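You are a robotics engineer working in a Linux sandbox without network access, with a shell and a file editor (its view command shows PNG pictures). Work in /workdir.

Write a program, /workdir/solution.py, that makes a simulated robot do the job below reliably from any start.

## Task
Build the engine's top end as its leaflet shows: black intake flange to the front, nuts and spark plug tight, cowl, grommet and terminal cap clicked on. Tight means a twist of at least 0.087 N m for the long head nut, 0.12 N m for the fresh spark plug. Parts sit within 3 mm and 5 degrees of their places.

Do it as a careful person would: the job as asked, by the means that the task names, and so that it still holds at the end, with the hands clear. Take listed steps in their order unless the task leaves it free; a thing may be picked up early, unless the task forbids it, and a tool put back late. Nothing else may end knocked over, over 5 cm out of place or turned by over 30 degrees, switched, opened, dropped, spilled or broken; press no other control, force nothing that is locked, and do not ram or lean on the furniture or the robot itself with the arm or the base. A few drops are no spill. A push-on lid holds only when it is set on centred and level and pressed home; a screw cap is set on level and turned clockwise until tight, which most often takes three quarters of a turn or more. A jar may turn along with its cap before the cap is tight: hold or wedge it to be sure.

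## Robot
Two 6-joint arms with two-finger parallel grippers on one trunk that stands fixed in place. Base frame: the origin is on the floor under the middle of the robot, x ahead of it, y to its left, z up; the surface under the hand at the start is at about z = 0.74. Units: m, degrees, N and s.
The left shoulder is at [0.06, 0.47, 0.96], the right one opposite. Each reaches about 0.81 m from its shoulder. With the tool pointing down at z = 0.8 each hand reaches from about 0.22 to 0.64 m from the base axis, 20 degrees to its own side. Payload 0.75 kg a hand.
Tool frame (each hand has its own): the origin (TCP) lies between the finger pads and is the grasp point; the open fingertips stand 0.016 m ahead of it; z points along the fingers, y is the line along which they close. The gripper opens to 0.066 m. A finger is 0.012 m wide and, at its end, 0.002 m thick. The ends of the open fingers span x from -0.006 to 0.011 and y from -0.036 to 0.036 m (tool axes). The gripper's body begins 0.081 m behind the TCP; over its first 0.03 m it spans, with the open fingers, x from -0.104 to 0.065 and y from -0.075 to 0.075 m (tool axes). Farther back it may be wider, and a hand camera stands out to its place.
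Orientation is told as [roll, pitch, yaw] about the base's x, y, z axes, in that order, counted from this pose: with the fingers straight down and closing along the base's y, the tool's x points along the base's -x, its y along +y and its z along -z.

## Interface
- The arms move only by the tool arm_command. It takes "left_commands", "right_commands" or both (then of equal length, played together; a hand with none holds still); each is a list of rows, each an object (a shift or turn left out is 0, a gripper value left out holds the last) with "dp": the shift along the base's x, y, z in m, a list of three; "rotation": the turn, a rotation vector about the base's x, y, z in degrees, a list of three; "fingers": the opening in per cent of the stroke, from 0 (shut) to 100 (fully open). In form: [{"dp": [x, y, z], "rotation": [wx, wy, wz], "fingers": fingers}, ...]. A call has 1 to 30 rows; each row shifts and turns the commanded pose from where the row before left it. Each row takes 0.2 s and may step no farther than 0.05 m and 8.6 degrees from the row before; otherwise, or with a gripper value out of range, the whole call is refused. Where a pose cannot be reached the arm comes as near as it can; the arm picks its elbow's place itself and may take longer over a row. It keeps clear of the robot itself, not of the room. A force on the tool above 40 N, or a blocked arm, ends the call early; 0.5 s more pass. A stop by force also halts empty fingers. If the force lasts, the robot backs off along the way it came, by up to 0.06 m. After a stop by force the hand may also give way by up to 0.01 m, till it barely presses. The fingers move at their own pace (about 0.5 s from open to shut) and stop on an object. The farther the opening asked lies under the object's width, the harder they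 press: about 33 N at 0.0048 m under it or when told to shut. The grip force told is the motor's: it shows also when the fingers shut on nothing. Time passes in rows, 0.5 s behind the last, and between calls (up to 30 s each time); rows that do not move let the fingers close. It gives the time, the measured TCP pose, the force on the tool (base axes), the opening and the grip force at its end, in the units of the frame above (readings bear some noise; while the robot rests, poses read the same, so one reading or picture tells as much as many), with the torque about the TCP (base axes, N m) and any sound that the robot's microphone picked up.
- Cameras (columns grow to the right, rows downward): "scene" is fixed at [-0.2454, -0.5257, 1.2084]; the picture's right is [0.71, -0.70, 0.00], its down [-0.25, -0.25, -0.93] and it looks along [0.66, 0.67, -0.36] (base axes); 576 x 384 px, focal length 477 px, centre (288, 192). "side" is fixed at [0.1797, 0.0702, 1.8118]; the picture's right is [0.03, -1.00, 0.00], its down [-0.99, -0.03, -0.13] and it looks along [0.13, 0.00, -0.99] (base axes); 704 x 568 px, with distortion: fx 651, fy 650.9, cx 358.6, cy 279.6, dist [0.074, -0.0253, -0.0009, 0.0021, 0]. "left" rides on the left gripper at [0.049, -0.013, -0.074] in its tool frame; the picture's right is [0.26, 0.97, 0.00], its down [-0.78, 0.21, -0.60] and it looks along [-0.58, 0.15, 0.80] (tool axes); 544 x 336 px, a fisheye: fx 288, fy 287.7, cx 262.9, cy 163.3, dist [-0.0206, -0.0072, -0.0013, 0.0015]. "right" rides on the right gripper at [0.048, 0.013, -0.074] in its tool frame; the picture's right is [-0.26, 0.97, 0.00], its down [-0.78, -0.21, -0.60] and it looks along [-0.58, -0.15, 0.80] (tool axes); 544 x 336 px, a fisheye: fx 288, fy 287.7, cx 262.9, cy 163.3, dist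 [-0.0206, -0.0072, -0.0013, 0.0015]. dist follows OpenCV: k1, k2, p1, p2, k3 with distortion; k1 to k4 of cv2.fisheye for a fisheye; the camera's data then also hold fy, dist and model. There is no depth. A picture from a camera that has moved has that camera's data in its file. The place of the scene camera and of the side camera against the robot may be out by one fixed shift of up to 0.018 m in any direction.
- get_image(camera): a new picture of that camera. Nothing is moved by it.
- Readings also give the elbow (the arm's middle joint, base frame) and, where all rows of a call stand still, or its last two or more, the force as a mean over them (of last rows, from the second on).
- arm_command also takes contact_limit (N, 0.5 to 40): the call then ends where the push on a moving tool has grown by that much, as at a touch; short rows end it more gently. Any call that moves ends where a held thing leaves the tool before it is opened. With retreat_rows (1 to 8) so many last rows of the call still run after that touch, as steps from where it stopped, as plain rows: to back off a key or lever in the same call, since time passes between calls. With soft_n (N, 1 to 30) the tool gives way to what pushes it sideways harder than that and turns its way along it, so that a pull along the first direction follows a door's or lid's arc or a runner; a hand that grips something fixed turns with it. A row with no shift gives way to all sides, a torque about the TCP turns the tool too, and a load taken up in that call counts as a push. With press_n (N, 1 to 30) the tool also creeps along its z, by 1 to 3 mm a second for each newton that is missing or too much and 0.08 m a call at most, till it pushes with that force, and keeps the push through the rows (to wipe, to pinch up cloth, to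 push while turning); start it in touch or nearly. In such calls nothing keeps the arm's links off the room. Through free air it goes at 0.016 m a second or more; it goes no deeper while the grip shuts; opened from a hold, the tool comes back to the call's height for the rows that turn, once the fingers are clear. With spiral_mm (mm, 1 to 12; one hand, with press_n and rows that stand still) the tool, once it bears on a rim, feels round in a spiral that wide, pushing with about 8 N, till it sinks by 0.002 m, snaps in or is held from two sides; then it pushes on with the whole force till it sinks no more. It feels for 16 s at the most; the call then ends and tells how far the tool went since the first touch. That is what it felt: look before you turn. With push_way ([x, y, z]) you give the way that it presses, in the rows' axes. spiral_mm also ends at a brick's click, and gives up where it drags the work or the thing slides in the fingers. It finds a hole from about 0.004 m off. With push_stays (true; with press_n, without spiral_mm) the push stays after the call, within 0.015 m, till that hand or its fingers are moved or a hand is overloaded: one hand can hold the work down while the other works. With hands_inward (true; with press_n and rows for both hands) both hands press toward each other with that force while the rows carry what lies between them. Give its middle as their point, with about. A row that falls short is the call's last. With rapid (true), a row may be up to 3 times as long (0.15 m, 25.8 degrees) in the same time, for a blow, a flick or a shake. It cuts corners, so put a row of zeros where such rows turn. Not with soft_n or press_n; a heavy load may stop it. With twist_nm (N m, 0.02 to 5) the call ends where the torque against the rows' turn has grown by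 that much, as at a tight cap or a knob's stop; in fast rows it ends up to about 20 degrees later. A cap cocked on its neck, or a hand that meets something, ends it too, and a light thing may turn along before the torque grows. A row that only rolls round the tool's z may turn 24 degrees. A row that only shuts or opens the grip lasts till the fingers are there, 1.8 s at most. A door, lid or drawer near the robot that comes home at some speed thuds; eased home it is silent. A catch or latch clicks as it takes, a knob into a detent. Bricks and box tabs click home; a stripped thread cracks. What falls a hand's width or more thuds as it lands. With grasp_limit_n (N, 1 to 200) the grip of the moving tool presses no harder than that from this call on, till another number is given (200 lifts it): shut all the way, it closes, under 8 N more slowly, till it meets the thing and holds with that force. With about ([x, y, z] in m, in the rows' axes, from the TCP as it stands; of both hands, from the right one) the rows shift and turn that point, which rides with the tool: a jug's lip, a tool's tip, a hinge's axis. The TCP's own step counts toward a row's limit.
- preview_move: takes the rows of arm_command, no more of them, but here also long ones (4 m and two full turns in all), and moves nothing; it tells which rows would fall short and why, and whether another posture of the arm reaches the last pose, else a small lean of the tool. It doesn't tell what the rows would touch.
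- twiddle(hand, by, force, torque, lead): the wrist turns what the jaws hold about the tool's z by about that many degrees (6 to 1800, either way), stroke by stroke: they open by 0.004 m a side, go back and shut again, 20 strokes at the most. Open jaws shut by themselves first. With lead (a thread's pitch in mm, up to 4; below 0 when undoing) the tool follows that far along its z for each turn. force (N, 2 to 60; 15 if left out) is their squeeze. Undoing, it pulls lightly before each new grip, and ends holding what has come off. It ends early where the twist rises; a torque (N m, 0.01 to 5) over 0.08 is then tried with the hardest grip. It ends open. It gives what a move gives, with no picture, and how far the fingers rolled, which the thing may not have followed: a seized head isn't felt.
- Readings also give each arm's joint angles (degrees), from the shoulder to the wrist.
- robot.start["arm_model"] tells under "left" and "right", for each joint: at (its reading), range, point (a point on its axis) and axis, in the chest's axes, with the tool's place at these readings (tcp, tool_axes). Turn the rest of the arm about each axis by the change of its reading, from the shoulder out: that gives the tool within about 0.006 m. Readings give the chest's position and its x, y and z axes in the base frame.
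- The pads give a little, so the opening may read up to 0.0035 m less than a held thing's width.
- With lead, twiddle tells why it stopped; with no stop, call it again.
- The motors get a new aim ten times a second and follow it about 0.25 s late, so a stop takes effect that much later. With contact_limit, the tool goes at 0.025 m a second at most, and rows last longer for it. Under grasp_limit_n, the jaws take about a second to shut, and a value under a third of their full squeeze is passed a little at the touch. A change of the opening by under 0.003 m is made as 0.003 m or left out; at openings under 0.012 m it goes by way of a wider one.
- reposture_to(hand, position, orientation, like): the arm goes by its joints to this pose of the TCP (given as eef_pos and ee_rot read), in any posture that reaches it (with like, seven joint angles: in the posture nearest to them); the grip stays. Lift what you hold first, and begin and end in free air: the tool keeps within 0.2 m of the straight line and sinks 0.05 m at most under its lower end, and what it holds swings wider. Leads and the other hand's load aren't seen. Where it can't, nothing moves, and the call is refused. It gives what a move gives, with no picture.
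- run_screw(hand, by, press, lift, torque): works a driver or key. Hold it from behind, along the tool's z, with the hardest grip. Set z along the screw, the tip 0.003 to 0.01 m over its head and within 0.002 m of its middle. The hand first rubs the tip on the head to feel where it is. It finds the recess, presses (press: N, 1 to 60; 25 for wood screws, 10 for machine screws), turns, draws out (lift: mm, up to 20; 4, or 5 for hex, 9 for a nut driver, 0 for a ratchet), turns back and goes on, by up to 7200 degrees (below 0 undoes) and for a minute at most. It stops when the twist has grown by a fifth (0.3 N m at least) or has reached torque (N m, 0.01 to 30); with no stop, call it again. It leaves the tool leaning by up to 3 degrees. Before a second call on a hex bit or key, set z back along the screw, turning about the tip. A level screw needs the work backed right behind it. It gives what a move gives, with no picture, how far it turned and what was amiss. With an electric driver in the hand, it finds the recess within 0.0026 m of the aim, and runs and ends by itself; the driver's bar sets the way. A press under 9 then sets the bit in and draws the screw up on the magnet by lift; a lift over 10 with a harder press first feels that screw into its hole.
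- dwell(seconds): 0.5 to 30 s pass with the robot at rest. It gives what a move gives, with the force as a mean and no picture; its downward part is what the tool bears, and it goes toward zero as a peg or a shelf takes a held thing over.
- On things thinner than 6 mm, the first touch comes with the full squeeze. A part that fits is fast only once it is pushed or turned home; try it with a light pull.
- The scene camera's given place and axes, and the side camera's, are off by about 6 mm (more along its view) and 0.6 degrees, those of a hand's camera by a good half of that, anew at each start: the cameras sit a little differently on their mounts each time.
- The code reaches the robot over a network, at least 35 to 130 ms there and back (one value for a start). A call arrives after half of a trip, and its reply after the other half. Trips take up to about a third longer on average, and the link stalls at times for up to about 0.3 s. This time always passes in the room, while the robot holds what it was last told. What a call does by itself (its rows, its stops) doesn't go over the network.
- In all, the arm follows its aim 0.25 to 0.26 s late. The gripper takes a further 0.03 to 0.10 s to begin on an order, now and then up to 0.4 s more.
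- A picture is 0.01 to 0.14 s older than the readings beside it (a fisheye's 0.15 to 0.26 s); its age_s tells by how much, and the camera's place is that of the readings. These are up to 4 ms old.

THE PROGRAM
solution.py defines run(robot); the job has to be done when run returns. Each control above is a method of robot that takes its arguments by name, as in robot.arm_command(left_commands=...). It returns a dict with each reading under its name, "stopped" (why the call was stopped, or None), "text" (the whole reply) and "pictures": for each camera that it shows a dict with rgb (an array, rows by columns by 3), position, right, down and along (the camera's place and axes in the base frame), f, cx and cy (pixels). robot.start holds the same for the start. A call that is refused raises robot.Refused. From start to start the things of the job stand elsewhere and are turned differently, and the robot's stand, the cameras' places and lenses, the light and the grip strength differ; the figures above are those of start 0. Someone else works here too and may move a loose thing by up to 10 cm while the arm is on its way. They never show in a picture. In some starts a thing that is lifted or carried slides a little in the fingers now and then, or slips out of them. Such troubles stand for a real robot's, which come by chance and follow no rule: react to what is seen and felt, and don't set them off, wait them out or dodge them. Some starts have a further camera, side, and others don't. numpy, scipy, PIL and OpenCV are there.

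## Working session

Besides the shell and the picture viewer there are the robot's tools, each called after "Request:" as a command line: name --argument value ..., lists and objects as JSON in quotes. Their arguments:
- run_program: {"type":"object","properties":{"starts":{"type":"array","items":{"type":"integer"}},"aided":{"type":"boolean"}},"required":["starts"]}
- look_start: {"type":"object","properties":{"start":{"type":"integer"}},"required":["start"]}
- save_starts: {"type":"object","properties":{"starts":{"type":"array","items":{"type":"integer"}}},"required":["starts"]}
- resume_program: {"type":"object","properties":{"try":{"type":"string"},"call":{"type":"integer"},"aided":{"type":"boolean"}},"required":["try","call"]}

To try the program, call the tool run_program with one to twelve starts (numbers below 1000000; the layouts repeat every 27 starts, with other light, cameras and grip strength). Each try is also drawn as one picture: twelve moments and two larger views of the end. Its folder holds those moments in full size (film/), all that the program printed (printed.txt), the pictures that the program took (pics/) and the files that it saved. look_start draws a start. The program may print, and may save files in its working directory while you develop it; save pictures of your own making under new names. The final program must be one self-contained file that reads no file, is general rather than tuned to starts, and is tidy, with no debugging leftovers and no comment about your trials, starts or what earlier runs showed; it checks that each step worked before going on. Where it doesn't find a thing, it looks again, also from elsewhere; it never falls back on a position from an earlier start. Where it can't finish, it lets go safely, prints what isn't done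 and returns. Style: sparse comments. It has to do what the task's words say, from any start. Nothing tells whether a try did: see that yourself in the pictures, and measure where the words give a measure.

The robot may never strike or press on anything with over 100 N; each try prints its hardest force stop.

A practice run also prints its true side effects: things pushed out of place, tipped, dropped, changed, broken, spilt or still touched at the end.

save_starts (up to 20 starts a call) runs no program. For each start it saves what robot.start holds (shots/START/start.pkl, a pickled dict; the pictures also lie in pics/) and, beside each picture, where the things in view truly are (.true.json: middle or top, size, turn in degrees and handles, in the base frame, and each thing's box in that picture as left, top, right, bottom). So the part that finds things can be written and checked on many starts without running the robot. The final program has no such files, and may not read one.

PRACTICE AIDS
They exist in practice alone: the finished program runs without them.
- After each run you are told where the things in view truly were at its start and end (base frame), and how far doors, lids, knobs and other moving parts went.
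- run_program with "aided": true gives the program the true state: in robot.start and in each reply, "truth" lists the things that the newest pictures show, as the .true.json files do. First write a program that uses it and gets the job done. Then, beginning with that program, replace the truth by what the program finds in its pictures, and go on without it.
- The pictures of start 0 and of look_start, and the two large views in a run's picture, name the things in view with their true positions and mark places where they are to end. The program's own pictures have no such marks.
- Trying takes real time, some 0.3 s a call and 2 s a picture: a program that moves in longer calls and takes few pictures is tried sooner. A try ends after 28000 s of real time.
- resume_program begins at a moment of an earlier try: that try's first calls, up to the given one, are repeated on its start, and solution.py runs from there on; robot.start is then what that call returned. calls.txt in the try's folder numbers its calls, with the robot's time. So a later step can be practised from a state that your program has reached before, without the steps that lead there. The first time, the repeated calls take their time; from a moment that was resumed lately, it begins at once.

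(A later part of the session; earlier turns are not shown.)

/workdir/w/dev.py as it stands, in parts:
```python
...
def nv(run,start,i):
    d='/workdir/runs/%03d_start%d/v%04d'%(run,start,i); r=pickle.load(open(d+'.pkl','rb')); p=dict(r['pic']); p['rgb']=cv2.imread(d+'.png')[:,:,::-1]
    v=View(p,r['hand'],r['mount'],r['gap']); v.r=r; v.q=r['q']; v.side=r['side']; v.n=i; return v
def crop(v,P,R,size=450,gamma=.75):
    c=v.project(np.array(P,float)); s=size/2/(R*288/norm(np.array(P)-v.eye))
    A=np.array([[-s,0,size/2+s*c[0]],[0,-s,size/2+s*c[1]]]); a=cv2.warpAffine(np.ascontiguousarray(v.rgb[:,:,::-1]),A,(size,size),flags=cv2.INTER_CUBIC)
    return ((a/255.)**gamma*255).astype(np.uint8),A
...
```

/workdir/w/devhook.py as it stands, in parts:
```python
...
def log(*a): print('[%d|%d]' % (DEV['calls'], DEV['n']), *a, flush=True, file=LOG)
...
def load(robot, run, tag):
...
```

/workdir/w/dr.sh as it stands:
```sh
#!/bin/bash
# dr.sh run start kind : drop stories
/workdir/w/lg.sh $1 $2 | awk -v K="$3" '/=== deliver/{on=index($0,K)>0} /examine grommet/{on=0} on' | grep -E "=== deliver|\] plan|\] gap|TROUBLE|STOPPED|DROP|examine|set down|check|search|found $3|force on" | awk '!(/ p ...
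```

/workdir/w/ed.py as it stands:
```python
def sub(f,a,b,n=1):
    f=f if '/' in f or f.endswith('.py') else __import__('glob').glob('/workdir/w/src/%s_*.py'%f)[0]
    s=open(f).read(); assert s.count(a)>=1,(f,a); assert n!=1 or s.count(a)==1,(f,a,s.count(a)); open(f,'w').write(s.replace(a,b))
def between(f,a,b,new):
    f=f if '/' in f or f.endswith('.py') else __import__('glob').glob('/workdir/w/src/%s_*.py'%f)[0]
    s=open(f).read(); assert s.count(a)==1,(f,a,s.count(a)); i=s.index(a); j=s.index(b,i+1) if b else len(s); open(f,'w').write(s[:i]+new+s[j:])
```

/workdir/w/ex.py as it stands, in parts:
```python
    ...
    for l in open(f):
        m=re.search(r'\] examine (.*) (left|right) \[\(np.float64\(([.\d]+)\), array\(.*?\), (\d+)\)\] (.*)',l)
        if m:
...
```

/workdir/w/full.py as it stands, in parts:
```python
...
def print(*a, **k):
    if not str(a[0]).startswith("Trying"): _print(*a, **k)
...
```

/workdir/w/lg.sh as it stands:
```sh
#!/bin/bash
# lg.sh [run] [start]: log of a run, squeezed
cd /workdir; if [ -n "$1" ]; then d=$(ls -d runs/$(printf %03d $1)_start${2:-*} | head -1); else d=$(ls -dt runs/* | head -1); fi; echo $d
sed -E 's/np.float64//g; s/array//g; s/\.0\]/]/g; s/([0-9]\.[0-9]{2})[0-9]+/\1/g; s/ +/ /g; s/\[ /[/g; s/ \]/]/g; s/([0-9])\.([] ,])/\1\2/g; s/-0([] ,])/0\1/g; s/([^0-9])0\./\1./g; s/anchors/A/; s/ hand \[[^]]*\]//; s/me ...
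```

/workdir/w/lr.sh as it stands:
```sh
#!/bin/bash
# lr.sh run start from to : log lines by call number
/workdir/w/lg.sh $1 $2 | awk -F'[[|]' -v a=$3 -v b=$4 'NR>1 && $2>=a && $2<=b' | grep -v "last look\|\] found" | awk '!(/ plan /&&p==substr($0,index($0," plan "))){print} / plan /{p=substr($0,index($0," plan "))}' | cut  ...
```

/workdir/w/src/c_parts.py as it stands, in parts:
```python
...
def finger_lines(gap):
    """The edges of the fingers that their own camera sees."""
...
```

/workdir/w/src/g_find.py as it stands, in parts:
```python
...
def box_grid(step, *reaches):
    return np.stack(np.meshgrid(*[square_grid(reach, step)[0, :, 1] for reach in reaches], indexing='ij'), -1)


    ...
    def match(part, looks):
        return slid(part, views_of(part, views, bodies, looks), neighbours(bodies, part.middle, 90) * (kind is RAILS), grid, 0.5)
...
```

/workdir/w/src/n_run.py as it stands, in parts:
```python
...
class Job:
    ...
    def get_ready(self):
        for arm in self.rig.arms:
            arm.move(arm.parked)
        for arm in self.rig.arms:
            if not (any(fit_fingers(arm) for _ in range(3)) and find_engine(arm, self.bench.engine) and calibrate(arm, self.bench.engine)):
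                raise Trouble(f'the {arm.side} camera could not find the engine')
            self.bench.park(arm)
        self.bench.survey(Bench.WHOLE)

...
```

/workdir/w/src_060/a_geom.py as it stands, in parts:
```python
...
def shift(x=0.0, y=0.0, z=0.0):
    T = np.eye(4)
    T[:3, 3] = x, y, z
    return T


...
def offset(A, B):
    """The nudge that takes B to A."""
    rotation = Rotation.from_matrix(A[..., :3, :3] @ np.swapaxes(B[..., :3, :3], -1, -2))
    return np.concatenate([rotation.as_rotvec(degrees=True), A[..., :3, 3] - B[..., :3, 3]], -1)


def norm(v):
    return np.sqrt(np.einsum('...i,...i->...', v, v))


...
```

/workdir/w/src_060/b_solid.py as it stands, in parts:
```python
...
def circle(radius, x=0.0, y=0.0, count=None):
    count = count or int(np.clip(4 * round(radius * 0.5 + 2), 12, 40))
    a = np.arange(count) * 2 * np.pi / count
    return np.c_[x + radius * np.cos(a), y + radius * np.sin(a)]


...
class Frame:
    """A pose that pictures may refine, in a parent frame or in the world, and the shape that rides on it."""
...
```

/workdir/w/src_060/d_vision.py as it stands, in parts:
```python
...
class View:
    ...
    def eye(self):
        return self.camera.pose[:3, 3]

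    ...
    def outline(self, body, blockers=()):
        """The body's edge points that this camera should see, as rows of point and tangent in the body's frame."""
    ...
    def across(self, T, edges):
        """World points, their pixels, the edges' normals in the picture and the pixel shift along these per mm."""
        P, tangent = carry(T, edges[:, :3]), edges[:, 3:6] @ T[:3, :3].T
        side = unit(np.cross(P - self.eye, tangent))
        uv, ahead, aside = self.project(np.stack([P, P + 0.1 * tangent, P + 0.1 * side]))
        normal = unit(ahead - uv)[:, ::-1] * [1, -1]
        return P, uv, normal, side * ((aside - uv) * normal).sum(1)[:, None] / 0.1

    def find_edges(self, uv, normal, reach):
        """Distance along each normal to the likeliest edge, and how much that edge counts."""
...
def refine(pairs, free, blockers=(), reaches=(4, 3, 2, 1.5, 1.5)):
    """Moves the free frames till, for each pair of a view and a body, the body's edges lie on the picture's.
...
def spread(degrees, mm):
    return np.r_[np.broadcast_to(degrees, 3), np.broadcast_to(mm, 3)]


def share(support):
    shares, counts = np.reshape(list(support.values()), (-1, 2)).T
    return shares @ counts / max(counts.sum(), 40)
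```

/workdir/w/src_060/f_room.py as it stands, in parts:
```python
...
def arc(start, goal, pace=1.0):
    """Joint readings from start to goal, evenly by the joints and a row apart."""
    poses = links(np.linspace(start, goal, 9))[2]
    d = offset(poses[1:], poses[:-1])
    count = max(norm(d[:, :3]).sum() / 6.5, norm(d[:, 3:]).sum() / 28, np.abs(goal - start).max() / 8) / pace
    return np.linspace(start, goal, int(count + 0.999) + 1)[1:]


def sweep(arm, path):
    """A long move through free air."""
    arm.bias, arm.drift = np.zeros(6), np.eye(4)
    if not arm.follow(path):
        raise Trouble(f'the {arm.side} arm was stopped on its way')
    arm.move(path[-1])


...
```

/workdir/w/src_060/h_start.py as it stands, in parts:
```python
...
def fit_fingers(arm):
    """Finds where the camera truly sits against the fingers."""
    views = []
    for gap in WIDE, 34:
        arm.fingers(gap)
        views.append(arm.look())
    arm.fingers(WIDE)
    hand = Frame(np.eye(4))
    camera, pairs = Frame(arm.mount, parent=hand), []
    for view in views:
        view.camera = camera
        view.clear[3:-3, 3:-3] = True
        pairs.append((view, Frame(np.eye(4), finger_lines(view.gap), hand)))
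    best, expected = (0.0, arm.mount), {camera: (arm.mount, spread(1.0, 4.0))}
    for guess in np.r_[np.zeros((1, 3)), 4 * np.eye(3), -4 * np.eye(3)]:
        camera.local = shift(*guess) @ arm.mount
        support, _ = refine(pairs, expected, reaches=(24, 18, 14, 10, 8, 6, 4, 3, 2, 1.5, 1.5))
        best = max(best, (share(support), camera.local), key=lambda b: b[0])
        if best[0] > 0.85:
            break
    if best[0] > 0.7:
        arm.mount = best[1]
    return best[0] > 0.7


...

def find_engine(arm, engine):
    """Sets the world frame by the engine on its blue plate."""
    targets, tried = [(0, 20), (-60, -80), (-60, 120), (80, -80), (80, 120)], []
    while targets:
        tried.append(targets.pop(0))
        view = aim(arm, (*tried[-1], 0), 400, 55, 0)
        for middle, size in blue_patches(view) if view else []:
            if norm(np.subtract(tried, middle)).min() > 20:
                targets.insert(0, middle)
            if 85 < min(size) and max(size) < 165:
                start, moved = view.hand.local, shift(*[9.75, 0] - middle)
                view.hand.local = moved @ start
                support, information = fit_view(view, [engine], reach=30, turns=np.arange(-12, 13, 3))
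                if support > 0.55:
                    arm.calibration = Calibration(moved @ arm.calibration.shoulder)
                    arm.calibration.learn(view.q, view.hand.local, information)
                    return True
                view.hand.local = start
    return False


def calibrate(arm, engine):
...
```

```bash
cd /workdir; cat > w/v12.py <<'E'
exec(open('w/dev.py').read())
def ff(run,start,i,show=False,guesses=np.r_[np.zeros((1, 3)), 4 * np.eye(3), -4 * np.eye(3)]):
    views=[nv(run,start,i),nv(run,start,i+1)]; mount=views[0].r['mount']; hand=Frame(np.eye(4)); camera,pairs=Frame(mount,parent=hand),[]
    for view in views:
        view.camera=camera; view.clear[3:-3,3:-3]=True; pairs.append((view,Frame(np.eye(4),finger_lines(view.gap),hand)))
    out=[]
    for guess in guesses:
        camera.local=shift(*guess)@mount; s,_=refine(pairs,{camera:(mount,spread(1.,4.))},reaches=(24,18,14,10,8,6,4,3,2,1.5,1.5)); out.append((share(s),camera.local))
        if show: print(round(share(s),2),offset(camera.local,mount))
    camera.local=max(out,key=lambda o:o[0])[1]
    return out,pairs,mount
if len(sys.argv)<2:
    out,pairs,_=ff(61,587,14,True); ims=[]
    for v,b in pairs:
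        a=cv2.resize(((v.rgb[:,:,::-1]/255.)**.6*255).astype(np.uint8),None,fx=1.4,fy=1.4); e=v.outline(b); P,uv,n,_=v.across(b.pose,e); d,t=v.find_edges(uv,n,1.5)
        for p,k in zip(uv,(t>.15)&(abs(d)<.8)): cv2.circle(a,tuple(int(x) for x in p*1.4*16),22,(0,255,0) if k else (255,0,255),-1,cv2.LINE_AA,4)
        ims.append(a)
    cv2.imwrite('w/m.png',np.concatenate(ims,1))
E
python w/v12.py; sed -n 108,200p w/src/d_vision.py
```

```text
0.38 [-0.23 -0.67  0.2  -2.82 -1.69  2.78]
0.37 [ 0.02 -1.02 -2.21 -0.19 -2.91  2.75]
0.2 [-0.89 -1.21  1.25 -0.83  1.67 -2.32]
0.39 [-0.35 -0.63 -0.01 -3.17 -2.31  3.77]
0.37 [-0.36 -0.71  0.13 -2.81 -1.89  2.86]
0.39 [ 0.81 -0.26 -0.31 -3.24 -3.14  3.01]
0.34 [-0.61 -0.91  0.26 -1.63 -1.3  -0.21]
    def find_edges(self, uv, normal, reach):
        """Distance along each normal to the likeliest edge, and how much that edge counts."""
        steps = np.arange(-reach - 1, reach + 1.01, 0.5)
        line = uv[:, None] + steps[:, None] * normal[:, None]
        tangent = (normal[:, ::-1] * [1, -1])[:, None]
        a, b, c = (sample(self.tone, line + k * tangent) for k in (-1, 0, 1))
        mean = (a + b + c) / 3
        G = norm(mean[:, 2:] - mean[:, :-2])
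        straight = G[:, 1:-1] > 0.9 * norm(c - a)[:, 2:-2]
        peak = (G[:, 1:-1] >= G[:, 2:]) & (G[:, 1:-1] >= G[:, :-2]) & straight
        merit = peak * np.sqrt(G[:, 1:-1]) * np.exp(-0.5 * (steps[2:-2] / (0.8 * reach)) ** 2)
        rows, i = np.arange(len(uv)), merit.argmax(1) + 1
        before, top, after = G[rows, i - 1], G[rows, i], G[rows, i + 1]
        distance = steps[i + 1] + np.clip(0.25 * (before - after) / (before - 2 * top + after - 1e-9), -0.5, 0.5)
        return distance, (merit.max(1) > 0) * np.clip((top - 3) / 10, 0, 1)

    @cached_property
    def maps(self):
        """For each edge direction, how near every pixel is to such an edge, in per cent."""
        gx, gy = cv2.Sobel(self.tone, -1, 1, 0) / 8, cv2.Sobel(self.tone, -1, 0, 1) / 8
        xx, yy, xy = (gx * gx).sum(2), (gy * gy).sum(2), (gx * gy).sum(2)
        strength, angle = np.sqrt(xx + yy), 0.5 * np.arctan2(2 * xy, xx - yy)
        v, u = np.indices(strength.shape)
        here, step = np.stack([u, v], -1), np.stack([np.cos(angle), np.sin(angle)], -1)
        ridge = (strength >= sample(strength, here + step)) & (strength >= sample(strength, here - step))
        edge = ridge * np.clip((strength - 2.5) / 7, 0, 1) * self.clear
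        maps = []
        for k in range(self.BINS):
            match = edge * np.clip(3 * np.cos(2 * angle - 2 * np.pi * k / self.BINS) - 1.6, 0, 1)
            near = cv2.GaussianBlur(cv2.dilate(match.astype(np.float32), np.ones((2, 2), np.uint8), anchor=(0, 0)), (0, 0), 0.9)
            maps.append(np.pad(100 * np.where(self.clear, near, 0.15), self.PAD, constant_values=15))
        return np.array(maps).astype(np.uint8)

    def matches(self, T, edges, shifts):
        """How well an outline matches the picture at each of these shifts, in pixels."""
        _, uv, normal, _ = self.across(T, edges[::len(edges) // 160 + 1])
        k = np.round(np.arctan2(normal[:, 1], normal[:, 0]) / np.pi * self.BINS).astype(int) % self.BINS
        u, v = (np.clip(np.floor(uv).astype(int), 0, self.size - 1) + self.PAD).T
        du, dv = np.moveaxis(np.clip(np.round(shifts).astype(int), -self.PAD, self.PAD), -1, 0)
        _, rows, columns = self.maps.shape
        return self.maps.ravel()[((k * rows + v) * columns + u) + (dv * columns + du)[..., None]].mean(-1) / 100


def square_grid(reach, step=1.0):
    steps = step * np.arange(-int(reach / step), int(reach / step) + 1)
    return np.stack(np.meshgrid(steps, steps, indexing='ij'), -1)


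def refine(pairs, free, blockers=(), reaches=(4, 3, 2, 1.5, 1.5)):
    """Moves the free frames till, for each pair of a view and a body, the body's edges lie on the picture's.

    free maps a frame to (expected pose, spread of its six nudges). Gives the share of each body's edge
    points that each view confirms, with their number, and the information that the pictures hold.
    """
    frames = list(free)
    bodies = list(dict.fromkeys([body for _, body in pairs] + list(blockers)))
    support = {}
    for step, reach in enumerate(reaches):
        if step % 2 == 0:
            outlines = {(view, body): view.outline(body, bodies) for view, body in pairs}
        H, g = np.zeros((6 * len(frames),) * 2), np.zeros(6 * len(frames))
        for (view, body), edges in outlines.items():
            support[view, body] = 0.0, len(edges)
            if len(edges) < 4:
                continue
            P, uv, normal, slope = view.across(body.pose, edges)
            distance, trust = view.find_edges(uv, normal, reach)
            J = np.zeros((len(P), len(g)))
            for i, frame in enumerate(frames):
                sign = (frame in body.chain()) - (frame in view.camera.chain())
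                if sign:
                    axes = frame.parent.pose[:3, :3] if frame.parent else np.eye(3)
                    J[:, 6 * i:6 * i + 6] = sign * np.c_[np.radians(np.cross(P - frame.pose[:3, 3], slope)) @ axes, slope @ axes]
            weight = trust / (1 + (distance / (0.3 * reach)) ** 2) / (0.4 * reach) ** 2
            H += J.T @ (J * weight[:, None])
            g += J.T @ (weight * distance)
            support[view, body] = np.mean((trust > 0.15) & (np.abs(distance) < 0.8)), len(edges)
        if frames:
            prior = np.concatenate([np.asarray(free[f][1], float) ** -2 for f in frames])
            drift = np.concatenate([offset(f.local, free[f][0]) for f in frames])
            d = np.linalg.solve(H + np.diag(prior), g - prior * drift)
            for i, frame in enumerate(frames):
                frame.local = nudged(frame.local, d[6 * i:6 * i + 6])
    return support, H


def spread(degrees, mm):
    return np.r_[np.broadcast_to(degrees, 3), np.broadcast_to(mm, 3)]


def share(support):
    shares, counts = np.reshape(list(support.values()), (-1, 2)).T
    return shares @ counts / max(counts.sum(), 40)
```

View /workdir/w/m.png

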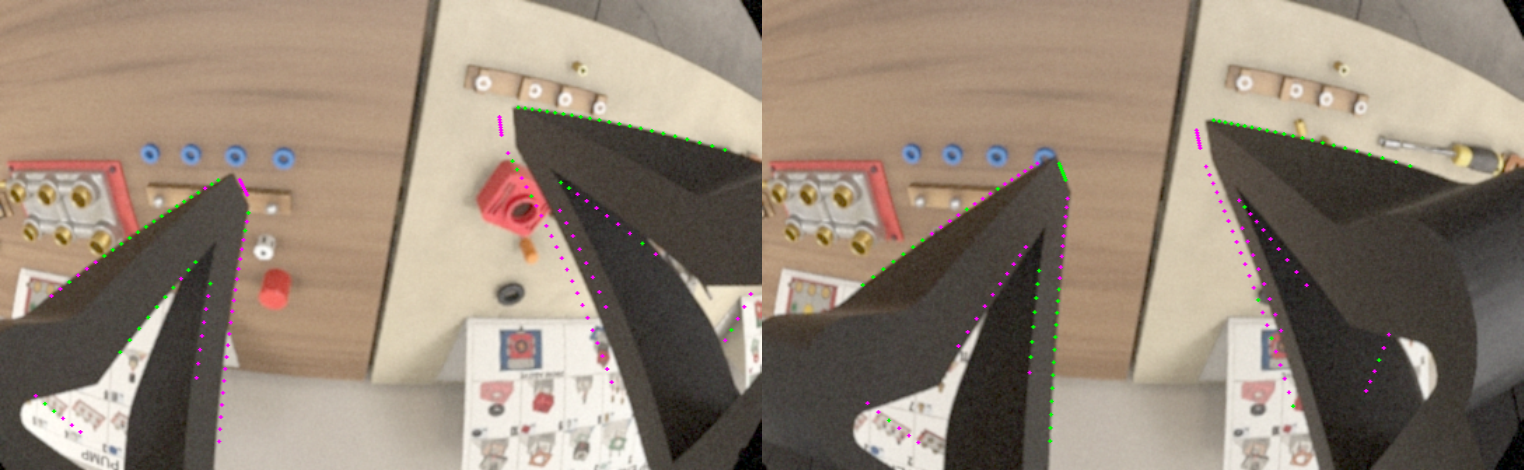

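```bash
cd /workdir; cat > w/v13.py <<'E'
import sys; sys.argv.append('x')
exec(open('w/v12.py').read())
G=box_grid(5,10,10,10).reshape(-1,3); G=G[np.argsort(norm(G),kind='stable')]
t=time.time(); out,pairs,mount=ff(61,587,14,False,G[:81]); print(time.time()-t)
print([round(o[0],2) for o in out]); b=max(out,key=lambda o:o[0]); print(b[0],offset(b[1],mount))
# spread of mounts over earlier runs
O=[]
for d in sorted(glob.glob('runs/0[56]*_start*')):
    run,start=int(d[5:8]),int(d.split('start')[-1])
    try:
        r=[pickle.load(open(d+'/v%04d.pkl'%i,'rb')) for i in range(22)]
    except Exception: continue
    for side in 'left','right':
        m=[x['mount'] for x in r if x['side']==side]
        if len(m)>3: O.append(offset(m[3],m[0]))
O=np.array(O); print(len(O),O.mean(0),O.std(0),abs(O).max(0))
E
python w/v13.py | sed 's/np.float64//g'
```

```text
1.7211146354675293
[(0.38), (0.38), (0.36), (0.34), (0.5), (0.27), (0.26), (0.42), (0.35), (0.57), (0.25), (0.31), (0.94), (0.23), (0.32), (0.35), (0.31), (0.16), (0.21), (0.33), (0.94), (0.21), (0.23), (0.31), (0.2), (0.29), (0.17), (0.16), (0.3), (0.29), (0.34), (0.18), (0.11), (0.23), (0.14), (0.2), (0.17), (0.38), (0.25), (0.94), (0.14), (0.3), (0.29), (0.27), (0.94), (0.25), (0.25), (0.2), (0.21), (0.2), (0.29), (0.18), (0.18), (0.11), (0.12), (0.16), (0.14), (0.21), (0.59), (0.2), (0.23), (0.23), (0.41), (0.2), (0.94), (0.24), (0.17), (0.23), (0.19), (0.28), (0.15), (0.27), (0.18), (0.23), (0.2), (0.22), (0.23), (0.17), (0.14), (0.16), (0.13)]
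0.9389830508474576 [ 0.01 -0.37 -0.44 -5.12 -3.9   9.2 ]
214 [-0.07 -0.06 -0.06  0.52  0.03  0.2 ] [0.22 0.22 0.23 3.05 2.14 3.4 ] [ 0.66  0.67  0.62 10.8   4.93  9.31]
```

```bash
cd /workdir/w; cat > e14.py <<'E'
from ed import *
sub('h','for guess in np.r_[np.zeros((1, 3)), 4 * np.eye(3), -4 * np.eye(3)]:','for guess in sorted(box_grid(4, 12, 8, 12).reshape(-1, 3), key=norm):')
sub('h','def find_engine(arm, engine):','def find_engine(arm, engine, distance):')
sub('h','(*tried[-1], 0), 400, 55, 0)','(*tried[-1], 0), distance, 55, 0)')
sub('n','''            if not (any(fit_fingers(arm) for _ in range(3)) and find_engine(arm, self.bench.engine) and calibrate(arm, self.bench.engine)):
''','''            for distance, roll in (400, 40), (340, -40), (450, 0):
                if fit_fingers(arm) and find_engine(arm, self.bench.engine, distance) and calibrate(arm, self.bench.engine):
                    break
                sweep(arm, arc(arm.q, arm.parked + [0, 0, 0, 0, 0, roll]))
            else:
''')
E
python e14.py; cd ..; for s in 579 580 584; do echo "== $s"; w/dr.sh 61 $s washer 330; done; head -22 runs/061_start571/log.txt | tail -9 | cut -c1-200; grep -h -B2 "STOP" runs/061_start567/log.txt | cut -c1-160 | head -8
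```

```text
== 579

#4@326|75 right 17 way 16 ; ex .9 l1 TRUE[-155 -247 16]; gap 13.2 11.9; DROP[-7 -63 163]; SEAT .26; !is not on its seat ; 
#4@372|80 s4F; s3F; s3F; s18F; f[.91 [-1 -139 1] 2]; right 85 way 63 stage [-155 -247 15]; ex .73 l1 TRUE[-1 -140 1]; gap 13.5 8.1; SET; 
#4@538|112 right 23 way 16 ; ex .93 l1 TRUE[-154 -246 16]; gap 13.2 12.1; SEAT .68; 
#5@594|123 right 13 way 14 ; ex .9 l1 TRUE[-155 -159 16]; gap 13.5 10.3; DROP[-24 -24 214]; SEAT .29; !is not on its seat ; 
#5@640|128 f[.88 [-127 -192 1] 4]; right 61 way 70 stage [-155 -159 15]; ex .95 l1 ; right 72 way 63 stage [-155 -159 15]; gap 12.7 4.9; SET; 
#5@696|134 right 17 way 14 ; ex .9 l1 TRUE[-153 -157 16]; right 48 way 16 ; gap 13.2 12.3; SEAT .58; 
#6@752|145 right 23 way 15 ; ex .91 l1 ; gap 13.2 11.6; DROP[-23 -15 204]; SEAT .19; !is not on its seat ; 
#6@799|150 f[1.0 [-198 111 1] 1]; left 71 way 11 ; ex .86 l1 ; gap 23.0 1.6; !missed ; 
#6@853|156 left 104 way 11 ; ex .85 l2 ; gap 22.0 .6; !missed ; 
#6@887|159 left 79 way 32 ; ex .85 l1 ; gap 22.2 1.5; !missed ; 
#6@923|162 left 98 way 11 ; ex .81 l2 ; gap 22.0 .2; !missed ; 
#6@961|165 left 91 way 11 ; ex .83 l3 ; gap 22.7 2.5; !missed ; 
#6@995|168 left 100 way 9 ; ex .84 l1 ; gap 22.7 .8; !missed ; 
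#6@1029|171 left 90 way 9 ; ex .85 l1 ; gap 12.5 9.7; !slipped ; STOPPED could not be fitted; 
#7@1066|174 right 80 way 70 stage [-155 -203 15]; ex .93 l2 ; right 81 way 63 stage [-155 -203 15]; gap 13.5 8.3; SET; 
#7@1102|177 right 26 way 16 ; ex .91 l3 ; gap 13.2 12.2; DROP[-9 -50 190]; SEAT .22; !is not on its seat ; 
#7@1146|182 f[1.0 [-25 -92 1] 1]; right 121 way 74 stage [-155 -203 15]; ex .92 l1 ; gap 12.3 15.0; !slipped ; 
#7@1188|188 f[.86 [-24 -89 1] 2]; right 122 way 74 stage [-155 -203 15]; ex .91 l1 ; gap 12.5 9.1; !slipped ; 
#7@1237|195 f[.87 [-24 -86 1] 1]; right 120 way 37 ; ex .93 l1 ; right 140 way 74 stage [-155 -203 15]; gap 12.5 4.8; !slipped ; 
#7@1293|202 f[.87 [-24 -83 1] 3]; right 134 way 37 ; ex .93 l0 ; right 145 way 75 stage [-155 -203 15]; gap 10.5 .3; !missed ; 
#7@1348|209 right 138 way 75 stage [-155 -203 15]; ex .9 l1 ; gap 12.5 4.3; SET; 

== 580

#4@332|77 right 22 way 16 ; ex .89 l3 TRUE[-155 -159 16]; gap 13.3 10.6; DROP[-12 -22 218]; SEAT .26; !is not on its seat ; 
#4@378|82 s4F; s3F; s3F; s18F; s6T; s4T; s3F; s3F; s3F; s3F; s3F; f[.83 [134 -98 0] 2]; right 131 way 38 ; ex .81 l1 ; gap 21.8 .1; !missed ; 
#4@661|138 right 136 way 39 ; ex .78 l1 ; gap 21.5 .1; !missed ; 
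#4@694|141 right 146 way 38 ; ex .84 l0 ; gap 21.8 .3; !missed ; 
#4@725|144 right 136 way 37 ; ex .81 l0 ; gap 21.5 .0; !missed ; 
#4@760|147 right 162 way 38 ; ex .81 l2 ; right 123 way 46 ; gap 21.8 .4; !missed ; 
#4@797|150 right 132 way 38 ; ex .81 l2 ; gap 22.9 .1; !missed ; 
#4@833|153 right 163 way 69 stage [-155 -159 15]; ex .84 l1 ; right 139 way 46 ; gap 21.5 .0; !missed ; STOPPED could not be fitted; 
#5@866|156 right 10 way 13 ; ex .92 l2 ; gap 13.3 10.1; DROP[-33 -39 215]; SEAT .15; !is not on its seat ; 
#5@909|161 f[.89 [-140 -120 1] 5]; right 61 way 70 stage [-155 -203 15]; ex .89 l2 ; right 61 way 63 stage [-155 -203 15]; gap 10.7 .1; !missed ; 
#5@978|167 right 61 way 63 stage [-155 -203 15]; ex-; !gone; 
#5@987|169 f[.91 [-128 -114 1] 5]; right 70 way 70 stage [-155 -203 15]; ex .9 l3 ; right 69 way 63 stage [-155 -203 15]; gap 12.6 5.9; SET; 
#5@1057|176 right 11 way 13 ; ex .9 l1 ; gap 12.6 9.9; SEAT .59; 
#6@1109|187 right 24 way 15 ; ex .9 l1 ; gap 13.3 10.0; DROP[-21 -29 189]; SEAT .12; !is not on its seat ; 
#6@1158|192 s4F; s3F; f[.64 [399 -132 0] 19]; left inf pick inf way 0 ; ex-; !gone; 
#6@1209|202 s3F; s18F; s6T; s4T; s3F; s3F; s3F; s3F; s3F; s3F; s3F; s3F; s18F; STOPPED cannot be found; 
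#7@1535|274 right 81 way 63 stage [-155 -203 15]; ex .96 l3 ; gap 12.6 9.6; SET; 
#7@1567|277 right 36 way 16 ; ex .93 l2 ; gap 12.6 9.8; DROP[-21 -66 159]; SEAT .24; !is not on its seat ; 
#7@1611|282 f[1.0 [-10 -121 1] 2]; right 77 way 70 stage [-155 -203 15]; ex .95 l1 ; right 90 way 63 stage [-155 -203 15]; gap 12.6 8.8; SET; 

== 584

#4@371|79 right 40 way 19 ; ex .9 l1 TRUE[-155 -159 16]; gap 13.3 9.9; DROP[-38 -10 188]; SEAT .27; !is not on its seat ; 
#4@417|84 s4F; s3F; s3F; s18F; f[.71 [-157 -39 1] 10]; right 95 way 63 stage [-156 -159 15]; ex .83 l0 TRUE[-157 -39 1]; left 107 way 37 ; ex .77 l1 TRUE[-157 -39 1]; right 110 way 63 stage [-156 -159 15]; gap 11.9 1.0; !missed ; 
#4@625|118 right 107 way 63 stage [-156 -159 15]; ex .84 l3 TRUE[-157 -39 1]; gap 11.6 1.8; SET; 
#4@699|121 right 55 way 40 ; ex .51 l53 TRUE[-156 -191 7]; !seems to have moved ; 
#4@712|124 right 84 way 40 ; ex .44 l54 TRUE[-156 -191 7]; gap .0 25.1; !missed ; 
#4@738|127 right 104 way 40 ; ex-; !gone; 
#4@747|129 f[.91 [-157 -39 1] 3]; right 112 way 63 stage [-156 -159 15]; ex .84 l2 TRUE[-157 -39 1]; gap 13.3 14.5; SET; 
#4@811|136 right 52 way 40 ; ex .91 l1 TRUE[-155 -159 16]; gap 12.6 10.6; SEAT .67; 
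#5@894|151 right 19 way 16 ; ex .92 l4 TRUE[-155 -247 16]; gap 13.3 9.9; DROP[-28 -55 203]; SEAT .28; !is not on its seat ; 
#5@942|156 s4F; s3F; s3F; s18F; s6T; s4T; s3F; s3F; s3F; s3F; s18F; STOPPED cannot be found; 
#6@1259|224 right 41 way 18 ; ex .9 l4 ; gap 13.3 10.3; DROP[-20 -19 205]; SEAT .22; !is not on its seat ; 
#6@1305|229 f[.82 [-48 -114 0] 2]; right 146 way 73 stage [-156 -159 15]; ex .81 l0 ; gap 12.6 9.4; !slipped ; 
#6@1363|235 f[.79 [-47 -112 1] 2]; right 139 way 73 stage [-156 -159 15]; ex .8 l1 ; gap 12.6 12.0; SET; 
#6@1422|241 right 36 way 19 ; ex .92 l5 ; gap 12.6 10.5; SEAT .58; 
#7@1475|252 right 93 way 63 stage [-156 -159 15]; ex .97 l1 ; gap 12.6 10.1; SET; 
#7@1511|255 right 36 way 19 ; ex .9 l4 ; gap 12.6 10.0; DROP[11 -26 265]; SEAT .24; !is not on its seat ; 
#7@1556|260 s4F; s3F; s3F; s18F; s6T; s4T; s3F; s3F; s3F; s3F; s3F; s3F; s3F; s3F; s18F; STOPPED cannot be found; 

[188|45] === upset copper gasket 0 (0,)
[188|45] upset cost 229.0092075286283 [ 94. 228.   0.]
[199|47] examine copper gasket left [(np.float64(0.94), array([-0.28,  0.16,  0.28]), 0)] TRUE[-135.  180.   16.] err[-0.2  0.5 -0.2] yaw 0 tilt 0
[203|48] last look 0.93/206 [ 0.   0.  -0.  -0.2 -0.2  0. ] TRUE[-135.  180.   16.] err[-0.1  0.6 -0.1] yaw 0 tilt 0
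[211|48] land 1 [-0.2 -0.2 -0. ] [-0.6  0.5  0.2] q2 101 lively 5.8 F [-2.  3.  2.]
[216|48] land 1 [ 0.  -0.5  0.1] [-0.4  0.2  0.2] q2 101 lively 5.7 F [-3.  4.  1.]
[221|48] land 1 [0.2 0.1 0.4] [ 0.4 -0.1 -0. ] q2 101 lively 5.7 F [-3.  2.  1.]
[226|48] land 1 [ 0.4 -0.3 -0. ] [ 0.5 -0.2 -0.2] q2 101 lively 5.7 F [-2.  3.  1.]
[229|48] land 0 [-0.   0.3  0.3] [ 0.6 -0.5 -0.5] q2 101 lively 5.7 F [-3.  4.  1.]
[254|51] land 0 [ 0.2 -0.5  0.2] [1.1 0.4 1.4] q2 97 lively 5.7 F [-4.  4.  4.]
[257|51] land 0 [0.5 0.3 0.2] [0.5 0.4 1.5] q2 97 lively 5.7 F [-4.  3.  4.]
[261|51] STOP reposture_to stopped (left hand): the held thing left the tool; the commanded pose is now the measured one []
--
[289|55] land 0 [ 0.1 -0.3  0.3] [1.1 0.8 1.5] q2 97 lively 5.7 F [-4.  3.  4.]
[292|55] land 0 [ 0.2  0.1 -0.6] [0.7 0.1 1.5] q2 97 lively 5.7 F [-4.  4.  4.]
[297|55] STOP reposture_to stopped (left hand): the held thing left the tool; the commanded pose is now the measured one []
--
```

```bash
cd /workdir; for s in 588 569 576 591; do echo "== $s"; w/dr.sh 61 $s nut 300; grep "hem" runs/061_start$s/log.txt | cut -c1-100; done
```

```text
== 588

#8@387|87 right 15 way 29 ; ex .85 l1 TRUE[-93 -179 8]; gap 9.2 33.3; DROP[-25 -23 203]; SEAT .19; !is not on its seat ; 
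#8@435|92 s3F; f[.48 [-158 28 5] 89]; left 75 way 57 ; ex .42 l94 TRUE[-153 -109 5]; !gone; 
#8@477|100 f[.66 [-154 -109 5] 91]; right 54 way 78 ; ex .88 l90 TRUE[-153 -109 5]; right 52 way 31 ; gap 10.6 32.5; SEAT .76; 
#9@553|115 right 7 way 26 ; ex .82 l1 TRUE[39 -131 8]; gap 9.2 32.7; DROP[-20 -20 173]; SEAT .17; !is not on its seat ; 
#9@596|120 f[.68 [-107 60 5] 90]; left 80 way 82 ; ex .78 l91 TRUE[-107 60 5]; left 109 way 83 ; gap 9.2 33.0; SEAT .77; 
#10@677|134 right 13 way 28 ; ex .81 l1 TRUE[-208 -165 8]; gap 9.2 33.2; DROP[-50 -5 219]; SEAT .18; !is not on its seat ; 
#10@724|139 f[.44 [-171 48 5] 92]; left 205 way 57 ; ex-; !gone; 
#10@753|144 s3F; s3F; s18F; f[.65 [-195 -149 5] 91]; left 73 way 57 ; ex .77 l92 TRUE[-196 -149 5]; gap 8.9 33.1; SEAT .74; 
#11@914|178 right 63 way 81 ; ex .86 l90 TRUE[-197 -201 5]; gap 8.9 33.1; DROP[-24 -32 207]; SEAT .23; !is not on its seat ; 
#11@961|183 s3F; s3F; f[.55 [-172 30 5] 87]; right 196 way 57 ; ex-; !gone; 
#11@1004|191 s18F; f[.76 [-185 -224 5] 91]; right 81 way 82 ; ex .88 l91 TRUE[-185 -224 5]; gap 9.2 33.3; SEAT .77; 

== 569

#8@402|85 right 69 way 32 ; ex .69 l89 TRUE[-64 -85 5]; right 85 way 79 ; gap 10.3 32.8; DROP[36 -39 261]; SEAT .23; !is not on its seat ; 
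#8@447|90 f[.57 [-161 38 4] 93]; right 265 way 61 ; ex-; !gone; 
#8@474|95 f[.58 [-100 -139 8] 2]; right 21 way 31 ; ex .77 l0 TRUE[-99 -139 8]; gap 9.2 33.2; SEAT .70; 
#9@550|110 right 187 way 80 stage [-103 -184 0]; ex .69 l89 TRUE[18 -107 5]; gap 9.2 33.3; SET; 
#9@597|114 right 11 way 27 ; ex .73 l1 ; gap 9.2 33.2; DROP[-30 -27 210]; SEAT .19; !is not on its seat ; 
#9@642|119 s3F; s3F; s18F; f[.6 [-120 -47 5] 89]; right 179 way 62 ; ex .75 l88 TRUE[-119 -47 5]; gap 17.8 .0; !missed the nut ; 
#9@809|147 right 243 way 62 ; ex .76 l89 TRUE[-119 -47 5]; right 188 way 80 stage [-95 -116 0]; gap 9.2 33.4; SET; 
#9@857|151 right 9 way 27 ; ex .82 l1 TRUE[-94 -116 8]; gap 9.2 33.3; SEAT .77; 
#10@908|162 right 186 way 33 stage [-95 -116 0]; ex .71 l88 TRUE[-9 -302 5]; right 130 way 80 stage [-95 -116 0]; gap 9.2 33.0; SET; 
#10@958|166 right 14 way 29 ; ex .73 l1 TRUE[-94 -116 8]; gap 9.2 32.8; DROP[-57 -37 153]; 
#10@987|169 f[.58 [-103 -68 8] 1]; right 19 way 29 ; ex .82 l1 TRUE[-103 -67 8]; gap 9.2 33.1; SEAT .71; 
#11@1066|184 left 139 way 79 ; ex-; !gone; 
#11@1077|186 s3F; s3F; s18F; f[.42 [-175 27 5] 91]; right 98 way 62 ; ex-; !gone; 
#11@1197|214 s6T; f[.48 [-151 -146 10] 92]; right 233 way 80 stage [-103 -184 0]; ex-; !gone; 
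#11@1258|226 s4T; s3F; s3F; s3F; s3F; s3F; s3F; s3F; s3F; s18F; STOPPED the nut cannot be found; 

== 576

#8@398|88 right 15 way 27 ; ex .78 l1 TRUE[-14 -99 8]; right 18 way 28 ; gap 9.1 28.9; DROP[3 -69 158]; SEAT .22; !is not on its seat ; 
#8@444|93 f[.44 [-79 101 5] 91]; left 68 way 78 ; ex-; !gone; 
#8@473|98 f[.42 [-69 107 4] 95]; left 107 way 82 ; ex-; !gone; 
#8@499|104 s3F; f[.73 [17 -114 5] 89]; right 70 way 12 ; ex .76 l89 TRUE[17 -114 5]; gap 10.3 29.3; SEAT .62; 
#9@581|122 right 1 way 23 ; ex .76 l0 TRUE[-210 -165 8]; gap 9.1 29.6; DROP[-24 -24 192]; SEAT .12; !is not on its seat ; 
#9@627|127 f[.62 [-103 -65 5] 90]; right 61 way 35 ; ex .68 l89 TRUE[-102 -65 5]; right 57 way 82 ; gap 9.1 29.0; SEAT .67; TROUBLE hem ^^^^^^^^^^^^^^^^^^^; 
#10@731|143 right 49 way 81 ; ex .85 l88 TRUE[-44 -206 5]; right 52 way 82 ; gap 9.1 29.2; DROP[2 -26 198]; SEAT .18; !is not on its seat ; 
#10@775|148 f[.73 [-12 -89 5] 90]; right 49 way 81 ; ex .8 l89 TRUE[-12 -89 5]; right 57 way 34 ; gap 10.3 28.7; SEAT .66; 
#11@843|162 right 47 way 80 ; ex .8 l89 TRUE[-204 -206 5]; gap 9.9 28.8; DROP[-41 -28 277]; SEAT .22; !is not on its seat ; 
#11@889|167 f[.44 [-64 122 5] 90]; left 185 way 80 stage [-174 -12 0]; ex-; !gone; 
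#11@918|172 f[.4 [-103 33 5] 90]; right 74 way 59 ; ex-; !gone; 
#11@942|177 f[.42 [-98 29 4] 94]; right 82 way 81 ; ex .44 l96 TRUE[-20 20 162]; !gone; 
#11@969|182 s3F; s3F; s18F; f[.68 [-118 -297 5] 90]; right 52 way 15 ; ex .8 l89 TRUE[-118 -297 5]; right 53 way 64 ; gap 10.3 29.4; SEAT .62; 

[353|82] === hem cowl -29.99001339675779 [-241. -227.    0.] [-204. -206.    5.]
[398|88] TROUBLE hem  arm, goal); bench.examine(arm, part)
[731|143] TROUBLE hem ^^^^^^^^^^^^^^^^^^^
  File "solution.py", line 2543, in hem
    c, arm, way, goal, target = min(best, key=lambda b: b[0]); log('=== hem', K.name, c, goal[:3, 3]
== 591

#8@357|79 left 28 way 30 ; ex .84 l0 TRUE[-111 -283 8]; gap 9.1 32.2; DROP[2 -42 172]; SEAT .24; !is not on its seat ; 
#8@403|84 f[.43 [89 -154 5] 90]; right 110 way 79 stage [-119 -96 0]; ex .75 l88 TRUE[89 -154 5]; right 114 way 63 stage [-119 -96 0]; gap 10.4 32.1; SET; 
#8@466|91 left 1 way 23 ; ex-; !gone; 
#8@477|93 s3F; s3F; s18F; s6T; s4T; s3F; s3F; f[.62 [93 72 5] 90]; left 378 way 85 stage [-17 124 5] lean 90; ex-; !gone; 
#8@677|136 s3F; s3F; s3F; s3F; s3F; s3F; s18F; STOPPED the nut cannot be found; 
#9@850|174 left 9 way 26 ; ex .86 l0 TRUE[-199 -231 8]; gap 9.1 32.4; DROP[-33 -49 207]; SEAT .19; !is not on its seat ; 
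#9@894|179 f[.77 [-186 24 5] 92 .69 [-203 23 5] 93]; left 96 way 60 ; ex-; !gone; 
#9@923|184 left 57 way 83 ; ex .53 l93 TRUE[-115 -2 5]; !gone; 
#9@932|186 f[.66 [-116 -2 5] 89]; left 50 way 82 ; ex .84 l90 TRUE[-115 -2 5]; left 45 way 80 ; gap 9.1 31.6; SEAT .65; TROUBLE hem ^^^^^^^^^^^^^^^^^^^; 
#10@1007|201 right 52 way 28 stage [-126 -4 0]; ex .75 l1 ; gap 9.1 31.3; SET; 
#10@1047|205 left 3 way 23 ; ex .92 l0 ; gap 9.1 32.2; DROP[-33 10 205]; SEAT .17; !is not on its seat ; 
#10@1089|210 f[.7 [-108 81 5] 89 .53 [-180 23 5] 92]; left 46 way 81 ; ex .82 l91 ; left 50 way 82 ; gap 9.1 31.8; SEAT .52; 
#11@1164|224 left 182 way 81 ; ex-; !gone; 
#11@1176|226 f[.47 [-195 26 5] 89]; left 341 way 85 stage [42 263 5] lean 90; ex .41 l94 ; !gone; 
#11@1207|232 s3F; s3F; s18F; s6T; f[.54 [-123 145 11] 90]; left 263 way 80 ; ex-; !gone; 
#11@1368|267 f[.45 [-196 104 5] 89]; left 149 way 61 ; ex .45 l93 ; !gone; 
#11@1394|273 f[.49 [-196 24 5] 92]; left 202 way 81 ; ex .49 l93 ; !gone; 
#11@1420|279 s4T; s3F; s3F; s3F; s3F; s3F; s3F; s3F; s18F; STOPPED the nut cannot be found; 

[324|76] === hem cowl -24.566497195451834 [-102. -101.    0.] [ -81. -138.    5.]
[353|79] TROUBLE hem ^^^^^
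[1007|201] TROUBLE hem ^^^^^^^^^^^^^^^^^^^
  File "solution.py", line 2543, in hem
    c, arm, way, goal, target = min(best, key=lambda b: b[0]); log('=== hem', K.name, c, goal[:3, 3]
```

```bash
cd /workdir; grep -h -B3 "force on" runs/061_start567/log.txt runs/061_start573/log.txt | cut -c1-170 | head -16; w/lr.sh 61 591 440 480 | cut -c1-220; cat > w/v14.py <<'E'
exec(open('w/dev.py').read())
cv2.imwrite('w/m.png',np.concatenate([crop(nv(61,591,i),(-119,-96,8),70,330)[0] for i in (90,91,92,93)],1))
E
python w/v14.py
```

```text
[402|68] PINCH 0 -1.2 2.5 0 F 7.0 [-0.   0.1  0.   0.1] [55.1  0.  53.7  4.1 53.7  4.1  0.  13.3] z [np.float64(1.0)]
[414|70] examine copper gasket left [(np.float64(0.98), array([-0.8 , -0.41,  0.13]), 0)] TRUE[-24. 166.   1.] err[-0.3  0.3 -0.5] yaw -0 tilt 0
[426|71] land 1 [-0.2 -0.2  0.1] [-0.4 -1.   2. ] q2 105 lively 6.0 F [-4.  3.  4.]
[430|71] STOP reposture_to stopped (left hand): the force on the tool passed its limit at 40 N (the readings are from after the stop); the commanded pose is now the measu
--
[703|104] PINCH 12 1.8 1.3 0 F 5.0 [-0.  -0.1 -0.2  0. ] [53.5  5.3 53.7  4.2 53.7  3.9  0.  12.1] z [np.float64(1.0)]
[716|106] examine copper gasket left [(np.float64(0.98), array([-0.39, -0.32, -0.21]), 0)] TRUE[-27. 165.   1.] err[-0.7 -0.  -0.5] yaw -0 tilt 0
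[728|107] land 1 [-0.2  0.1  0.4] [0.9 0.2 1.4] q2 96 lively 5.7 F [-3.  3.  4.]
[733|107] STOP reposture_to stopped (left hand): the force on the tool passed its limit at 40 N (the readings are from after the stop); the commanded pose is now the meas
--
[890|126] examine copper gasket left [(np.float64(0.99), array([-0.86, -0.54,  0.02]), 0)] TRUE[-32. 160.   1.] err[-0.7  0.1 -0.5] yaw 0 tilt 0
[902|127] land 1 [-0.4 -0.4 -0.4] [1.2 0.5 1.7] q2 97 lively 5.7 F [-4.  2.  4.]
[905|127] land 0 [-0.3  0.3  0.1] [ 0.6 -0.   2. ] q2 97 lively 5.7 F [-5.  4.  6.]
[910|127] STOP reposture_to stopped (left hand): the force on the tool passed its limit at 40 N (the readings are from after the stop); the commanded pose is now the meas
--
[938|131] land 0 [ 0.1 -0.3 -0.2] [1.3 0.5 1.9] q2 96 lively 5.7 F [-5.  4.  5.]
[444|90] land 2 [-.2 0 0] [.3 .4 .8] q2 50 lively 5.6 F [-5 -2 2]
[445|90] gap 10.4 for 10 force 32.1 miss [.6 -.1 .8]
[453|91] M .81/80 A .45 grip [21.6 -1 -22.8 2.6 .3 -5.5] at [-112.4 -90.6 45.5] lean .7 gap 10.4 F [1 0 17] TRUE[-113 -90 51] err[.5 -.7 2.5] yaw 1 tilt 180
[462|91] land 3 [6.9 11.3 28] [7.9 13 33.9] q2 90 lively 5.7 F [-7 -9 28]
[462|91] set down [3 -1.7 -1 7.8 13 44.1] F [-7 -9 28]
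[466|91] === deliver 8 nut t=587 real 690
[466|91] plan nut left cost 1 direct 1 pick 0 way 23 w 10 end 1 tilt 0 
[477|93] examine nut left [] TRUE[-110 -81 8] err[-.4 -1.7 0] tilt 180
[477|93] TROUBLE the nut is no longer where it was 
[477|93] === deliver 8 nut t=605 real 703
```

View /workdir/w/m.png

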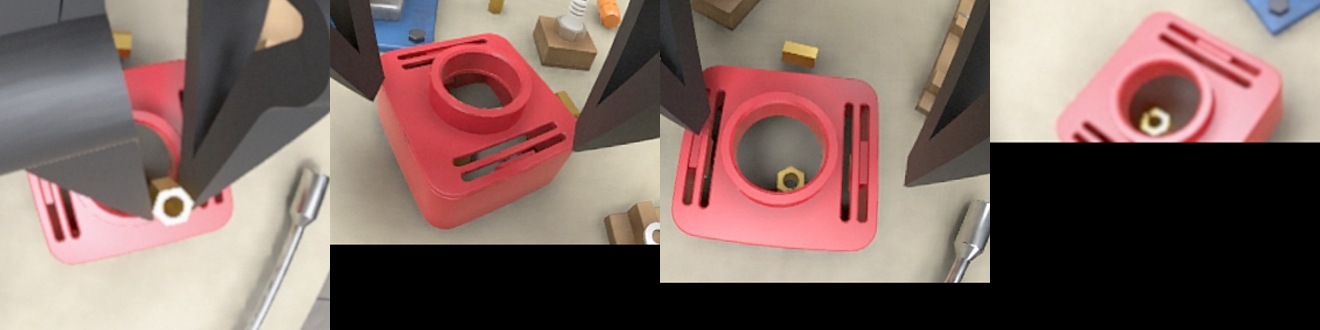

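```bash
cd /workdir; cat > w/v15.py <<'E'
import glob,pickle,numpy as np,re
for d in sorted(glob.glob('runs/05[5-9]_start*')+glob.glob('runs/06[01]_start*')):
    last={}; L=open(d+'/log.txt').read().split('\n'); start=int(d.split('start')[1]); first={}
    D=[(int(m[1]),m[2]) for l in L if (m:=re.match(r'\[(\d+)\|\d+\] === (?:deliver \d+|upset|hem) (\D*?)( t=| \d| -)',l))]
    G=[(int(m[1]),[k for c,k in D if c<=int(m[1])][-1]) for l in L if (m:=re.match(r'\[(\d+)\|\d+\] gap ',l)) and D]
    for f in sorted(glob.glob(d+'/v*.pkl')):
        r=pickle.load(open(f,'rb'))
        for t in r['truth'] or []:
            k=t['name'].split()[-1] if 'gasket' not in t['name'] else t['name'].split()[0]
            if k in('washer','nut','seat') or any(k in g for c,g in G if c<=r['call']): continue
            P=np.array(t['centre'])*1e3
            if t['name'] in last and np.linalg.norm(P-last[t['name']][0])>12 and np.linalg.norm(P-last[t['name']][0])<130:
                print(d[5:],t['name'],'moved',(P-last[t['name']][0]).round(),'calls',last[t['name']][1],r['call'],'during',([k for c,k in D if c<r['call']] or ['ready'])[-1])
            last[t['name']]=P,r['call']
E
python w/v15.py | head -40; grep -c "no longer" runs/05[679]*/log.txt | grep -v ":0"
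```

```text
057_start301 cylinder head moved [-65.  23.   0.] calls 445 449 during head
058_start327 red cowl moved [ 8.  1. 12.] calls 850 881 during terminal cap
058_start336 cylinder barrel moved [ 81. -36.   0.] calls 207 211 during barrel
058_start342 red cowl moved [-15.  27.   0.] calls 503 508 during terminal cap
058_start342 red cowl moved [ 10. -25.   0.] calls 1254 1283 during spark plug
058_start343 cylinder barrel moved [30. 38.  0.] calls 314 318 during copper gasket
060_start540 terminal cap moved [-45. -35.   0.] calls 188 193 during ready
060_start540 cowl grommet moved [ 0.  1. 26.] calls 197 213 during ready
060_start540 cowl grommet moved [ -1.  -1. -26.] calls 213 223 during ready
060_start540 cowl grommet moved [ 2.  1. 27.] calls 227 243 during ready
060_start540 cowl grommet moved [  0.   0. -27.] calls 243 254 during ready
060_start540 cowl grommet moved [ 0.  0. 26.] calls 285 302 during ready
060_start540 cowl grommet moved [  1.   0. -26.] calls 302 313 during ready
060_start540 cowl grommet moved [ 1.  0. 26.] calls 317 330 during ready
060_start540 cowl grommet moved [ -1.  -2. -26.] calls 330 341 during ready
060_start540 cowl grommet moved [-1. -1. 26.] calls 372 387 during ready
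060_start540 cowl grommet moved [  0.   1. -26.] calls 387 398 during ready
060_start540 cowl grommet moved [ 1.  0. 27.] calls 402 415 during ready
060_start540 cowl grommet moved [  0.  -1. -27.] calls 415 426 during ready
060_start540 cowl grommet moved [ 1.  3. 28.] calls 430 443 during ready
060_start540 cowl grommet moved [  1.   1. -28.] calls 443 454 during ready
060_start540 cowl grommet moved [-1.  0. 25.] calls 458 476 during ready
060_start540 cowl grommet moved [  1.   1. -25.] calls 476 487 during ready
060_start540 cowl grommet moved [-1. -1. 24.] calls 491 504 during ready
060_start540 cowl grommet moved [  1.   1. -24.] calls 504 515 during ready
060_start540 cowl grommet moved [ 1. -1. 28.] calls 519 532 during ready
060_start540 cowl grommet moved [  0.  -1. -28.] calls 532 543 during ready
060_start540 cowl grommet moved [ 0.  1. 25.] calls 547 560 during ready
060_start540 cowl grommet moved [  1.   1. -25.] calls 560 571 during ready
060_start540 cowl grommet moved [ 0.  0. 26.] calls 602 617 during ready
060_start540 cowl grommet moved [  0.   0. -26.] calls 617 628 during ready
060_start540 cowl grommet moved [ 1.  1. 26.] calls 632 645 during ready
060_start540 cowl grommet moved [  0.   0. -26.] calls 645 656 during ready
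060_start540 cowl grommet moved [ 0.  0. 28.] calls 660 673 during ready
060_start540 cowl grommet moved [ -2.  -1. -28.] calls 673 683 during ready
060_start540 cowl grommet moved [ 1. -1. 26.] calls 687 700 during ready
060_start540 cowl grommet moved [ -1.  -1. -26.] calls 700 711 during ready
060_start540 cowl grommet moved [ 0.  1. 26.] calls 715 730 during ready
060_start540 cowl grommet moved [  1.   1. -26.] calls 730 741 during ready
060_start540 cowl grommet moved [ 0.  1. 27.] calls 745 758 during ready
runs/056_start294/log.txt:1
runs/056_start295/log.txt:1
runs/057_start301/log.txt:1
runs/057_start310/log.txt:1
runs/057_start314/log.txt:1
runs/059_start505/log.txt:1
runs/059_start512/log.txt:1
runs/059_start515/log.txt:8
runs/059_start530/log.txt:1Traceback (most recent call last):
  File "/workdir/w/v15.py", line 13, in <module>
    print(d[5:],t['name'],'moved',(P-last[t['name']][0]).round(),'calls',last[t['name']][1],r['call'],'during',([k for c,k in D if c<r['call']] or ['ready'])[-1])
    ~~~~~^^^^^^^^^^^^^^^^^^^^^^^^^^^^^^^^^^^^^^^^^^^^^^^^^^^^^^^^^^^^^^^^^^^^^^^^^^^^^^^^^^^^^^^^^^^^^^^^^^^^^^^^^^^^^^^^^^^^^^^^^^^^^^^^^^^^^^^^^^^^^^^^^^^^^^^^^
BrokenPipeError: [Errno 32] Broken pipe
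```

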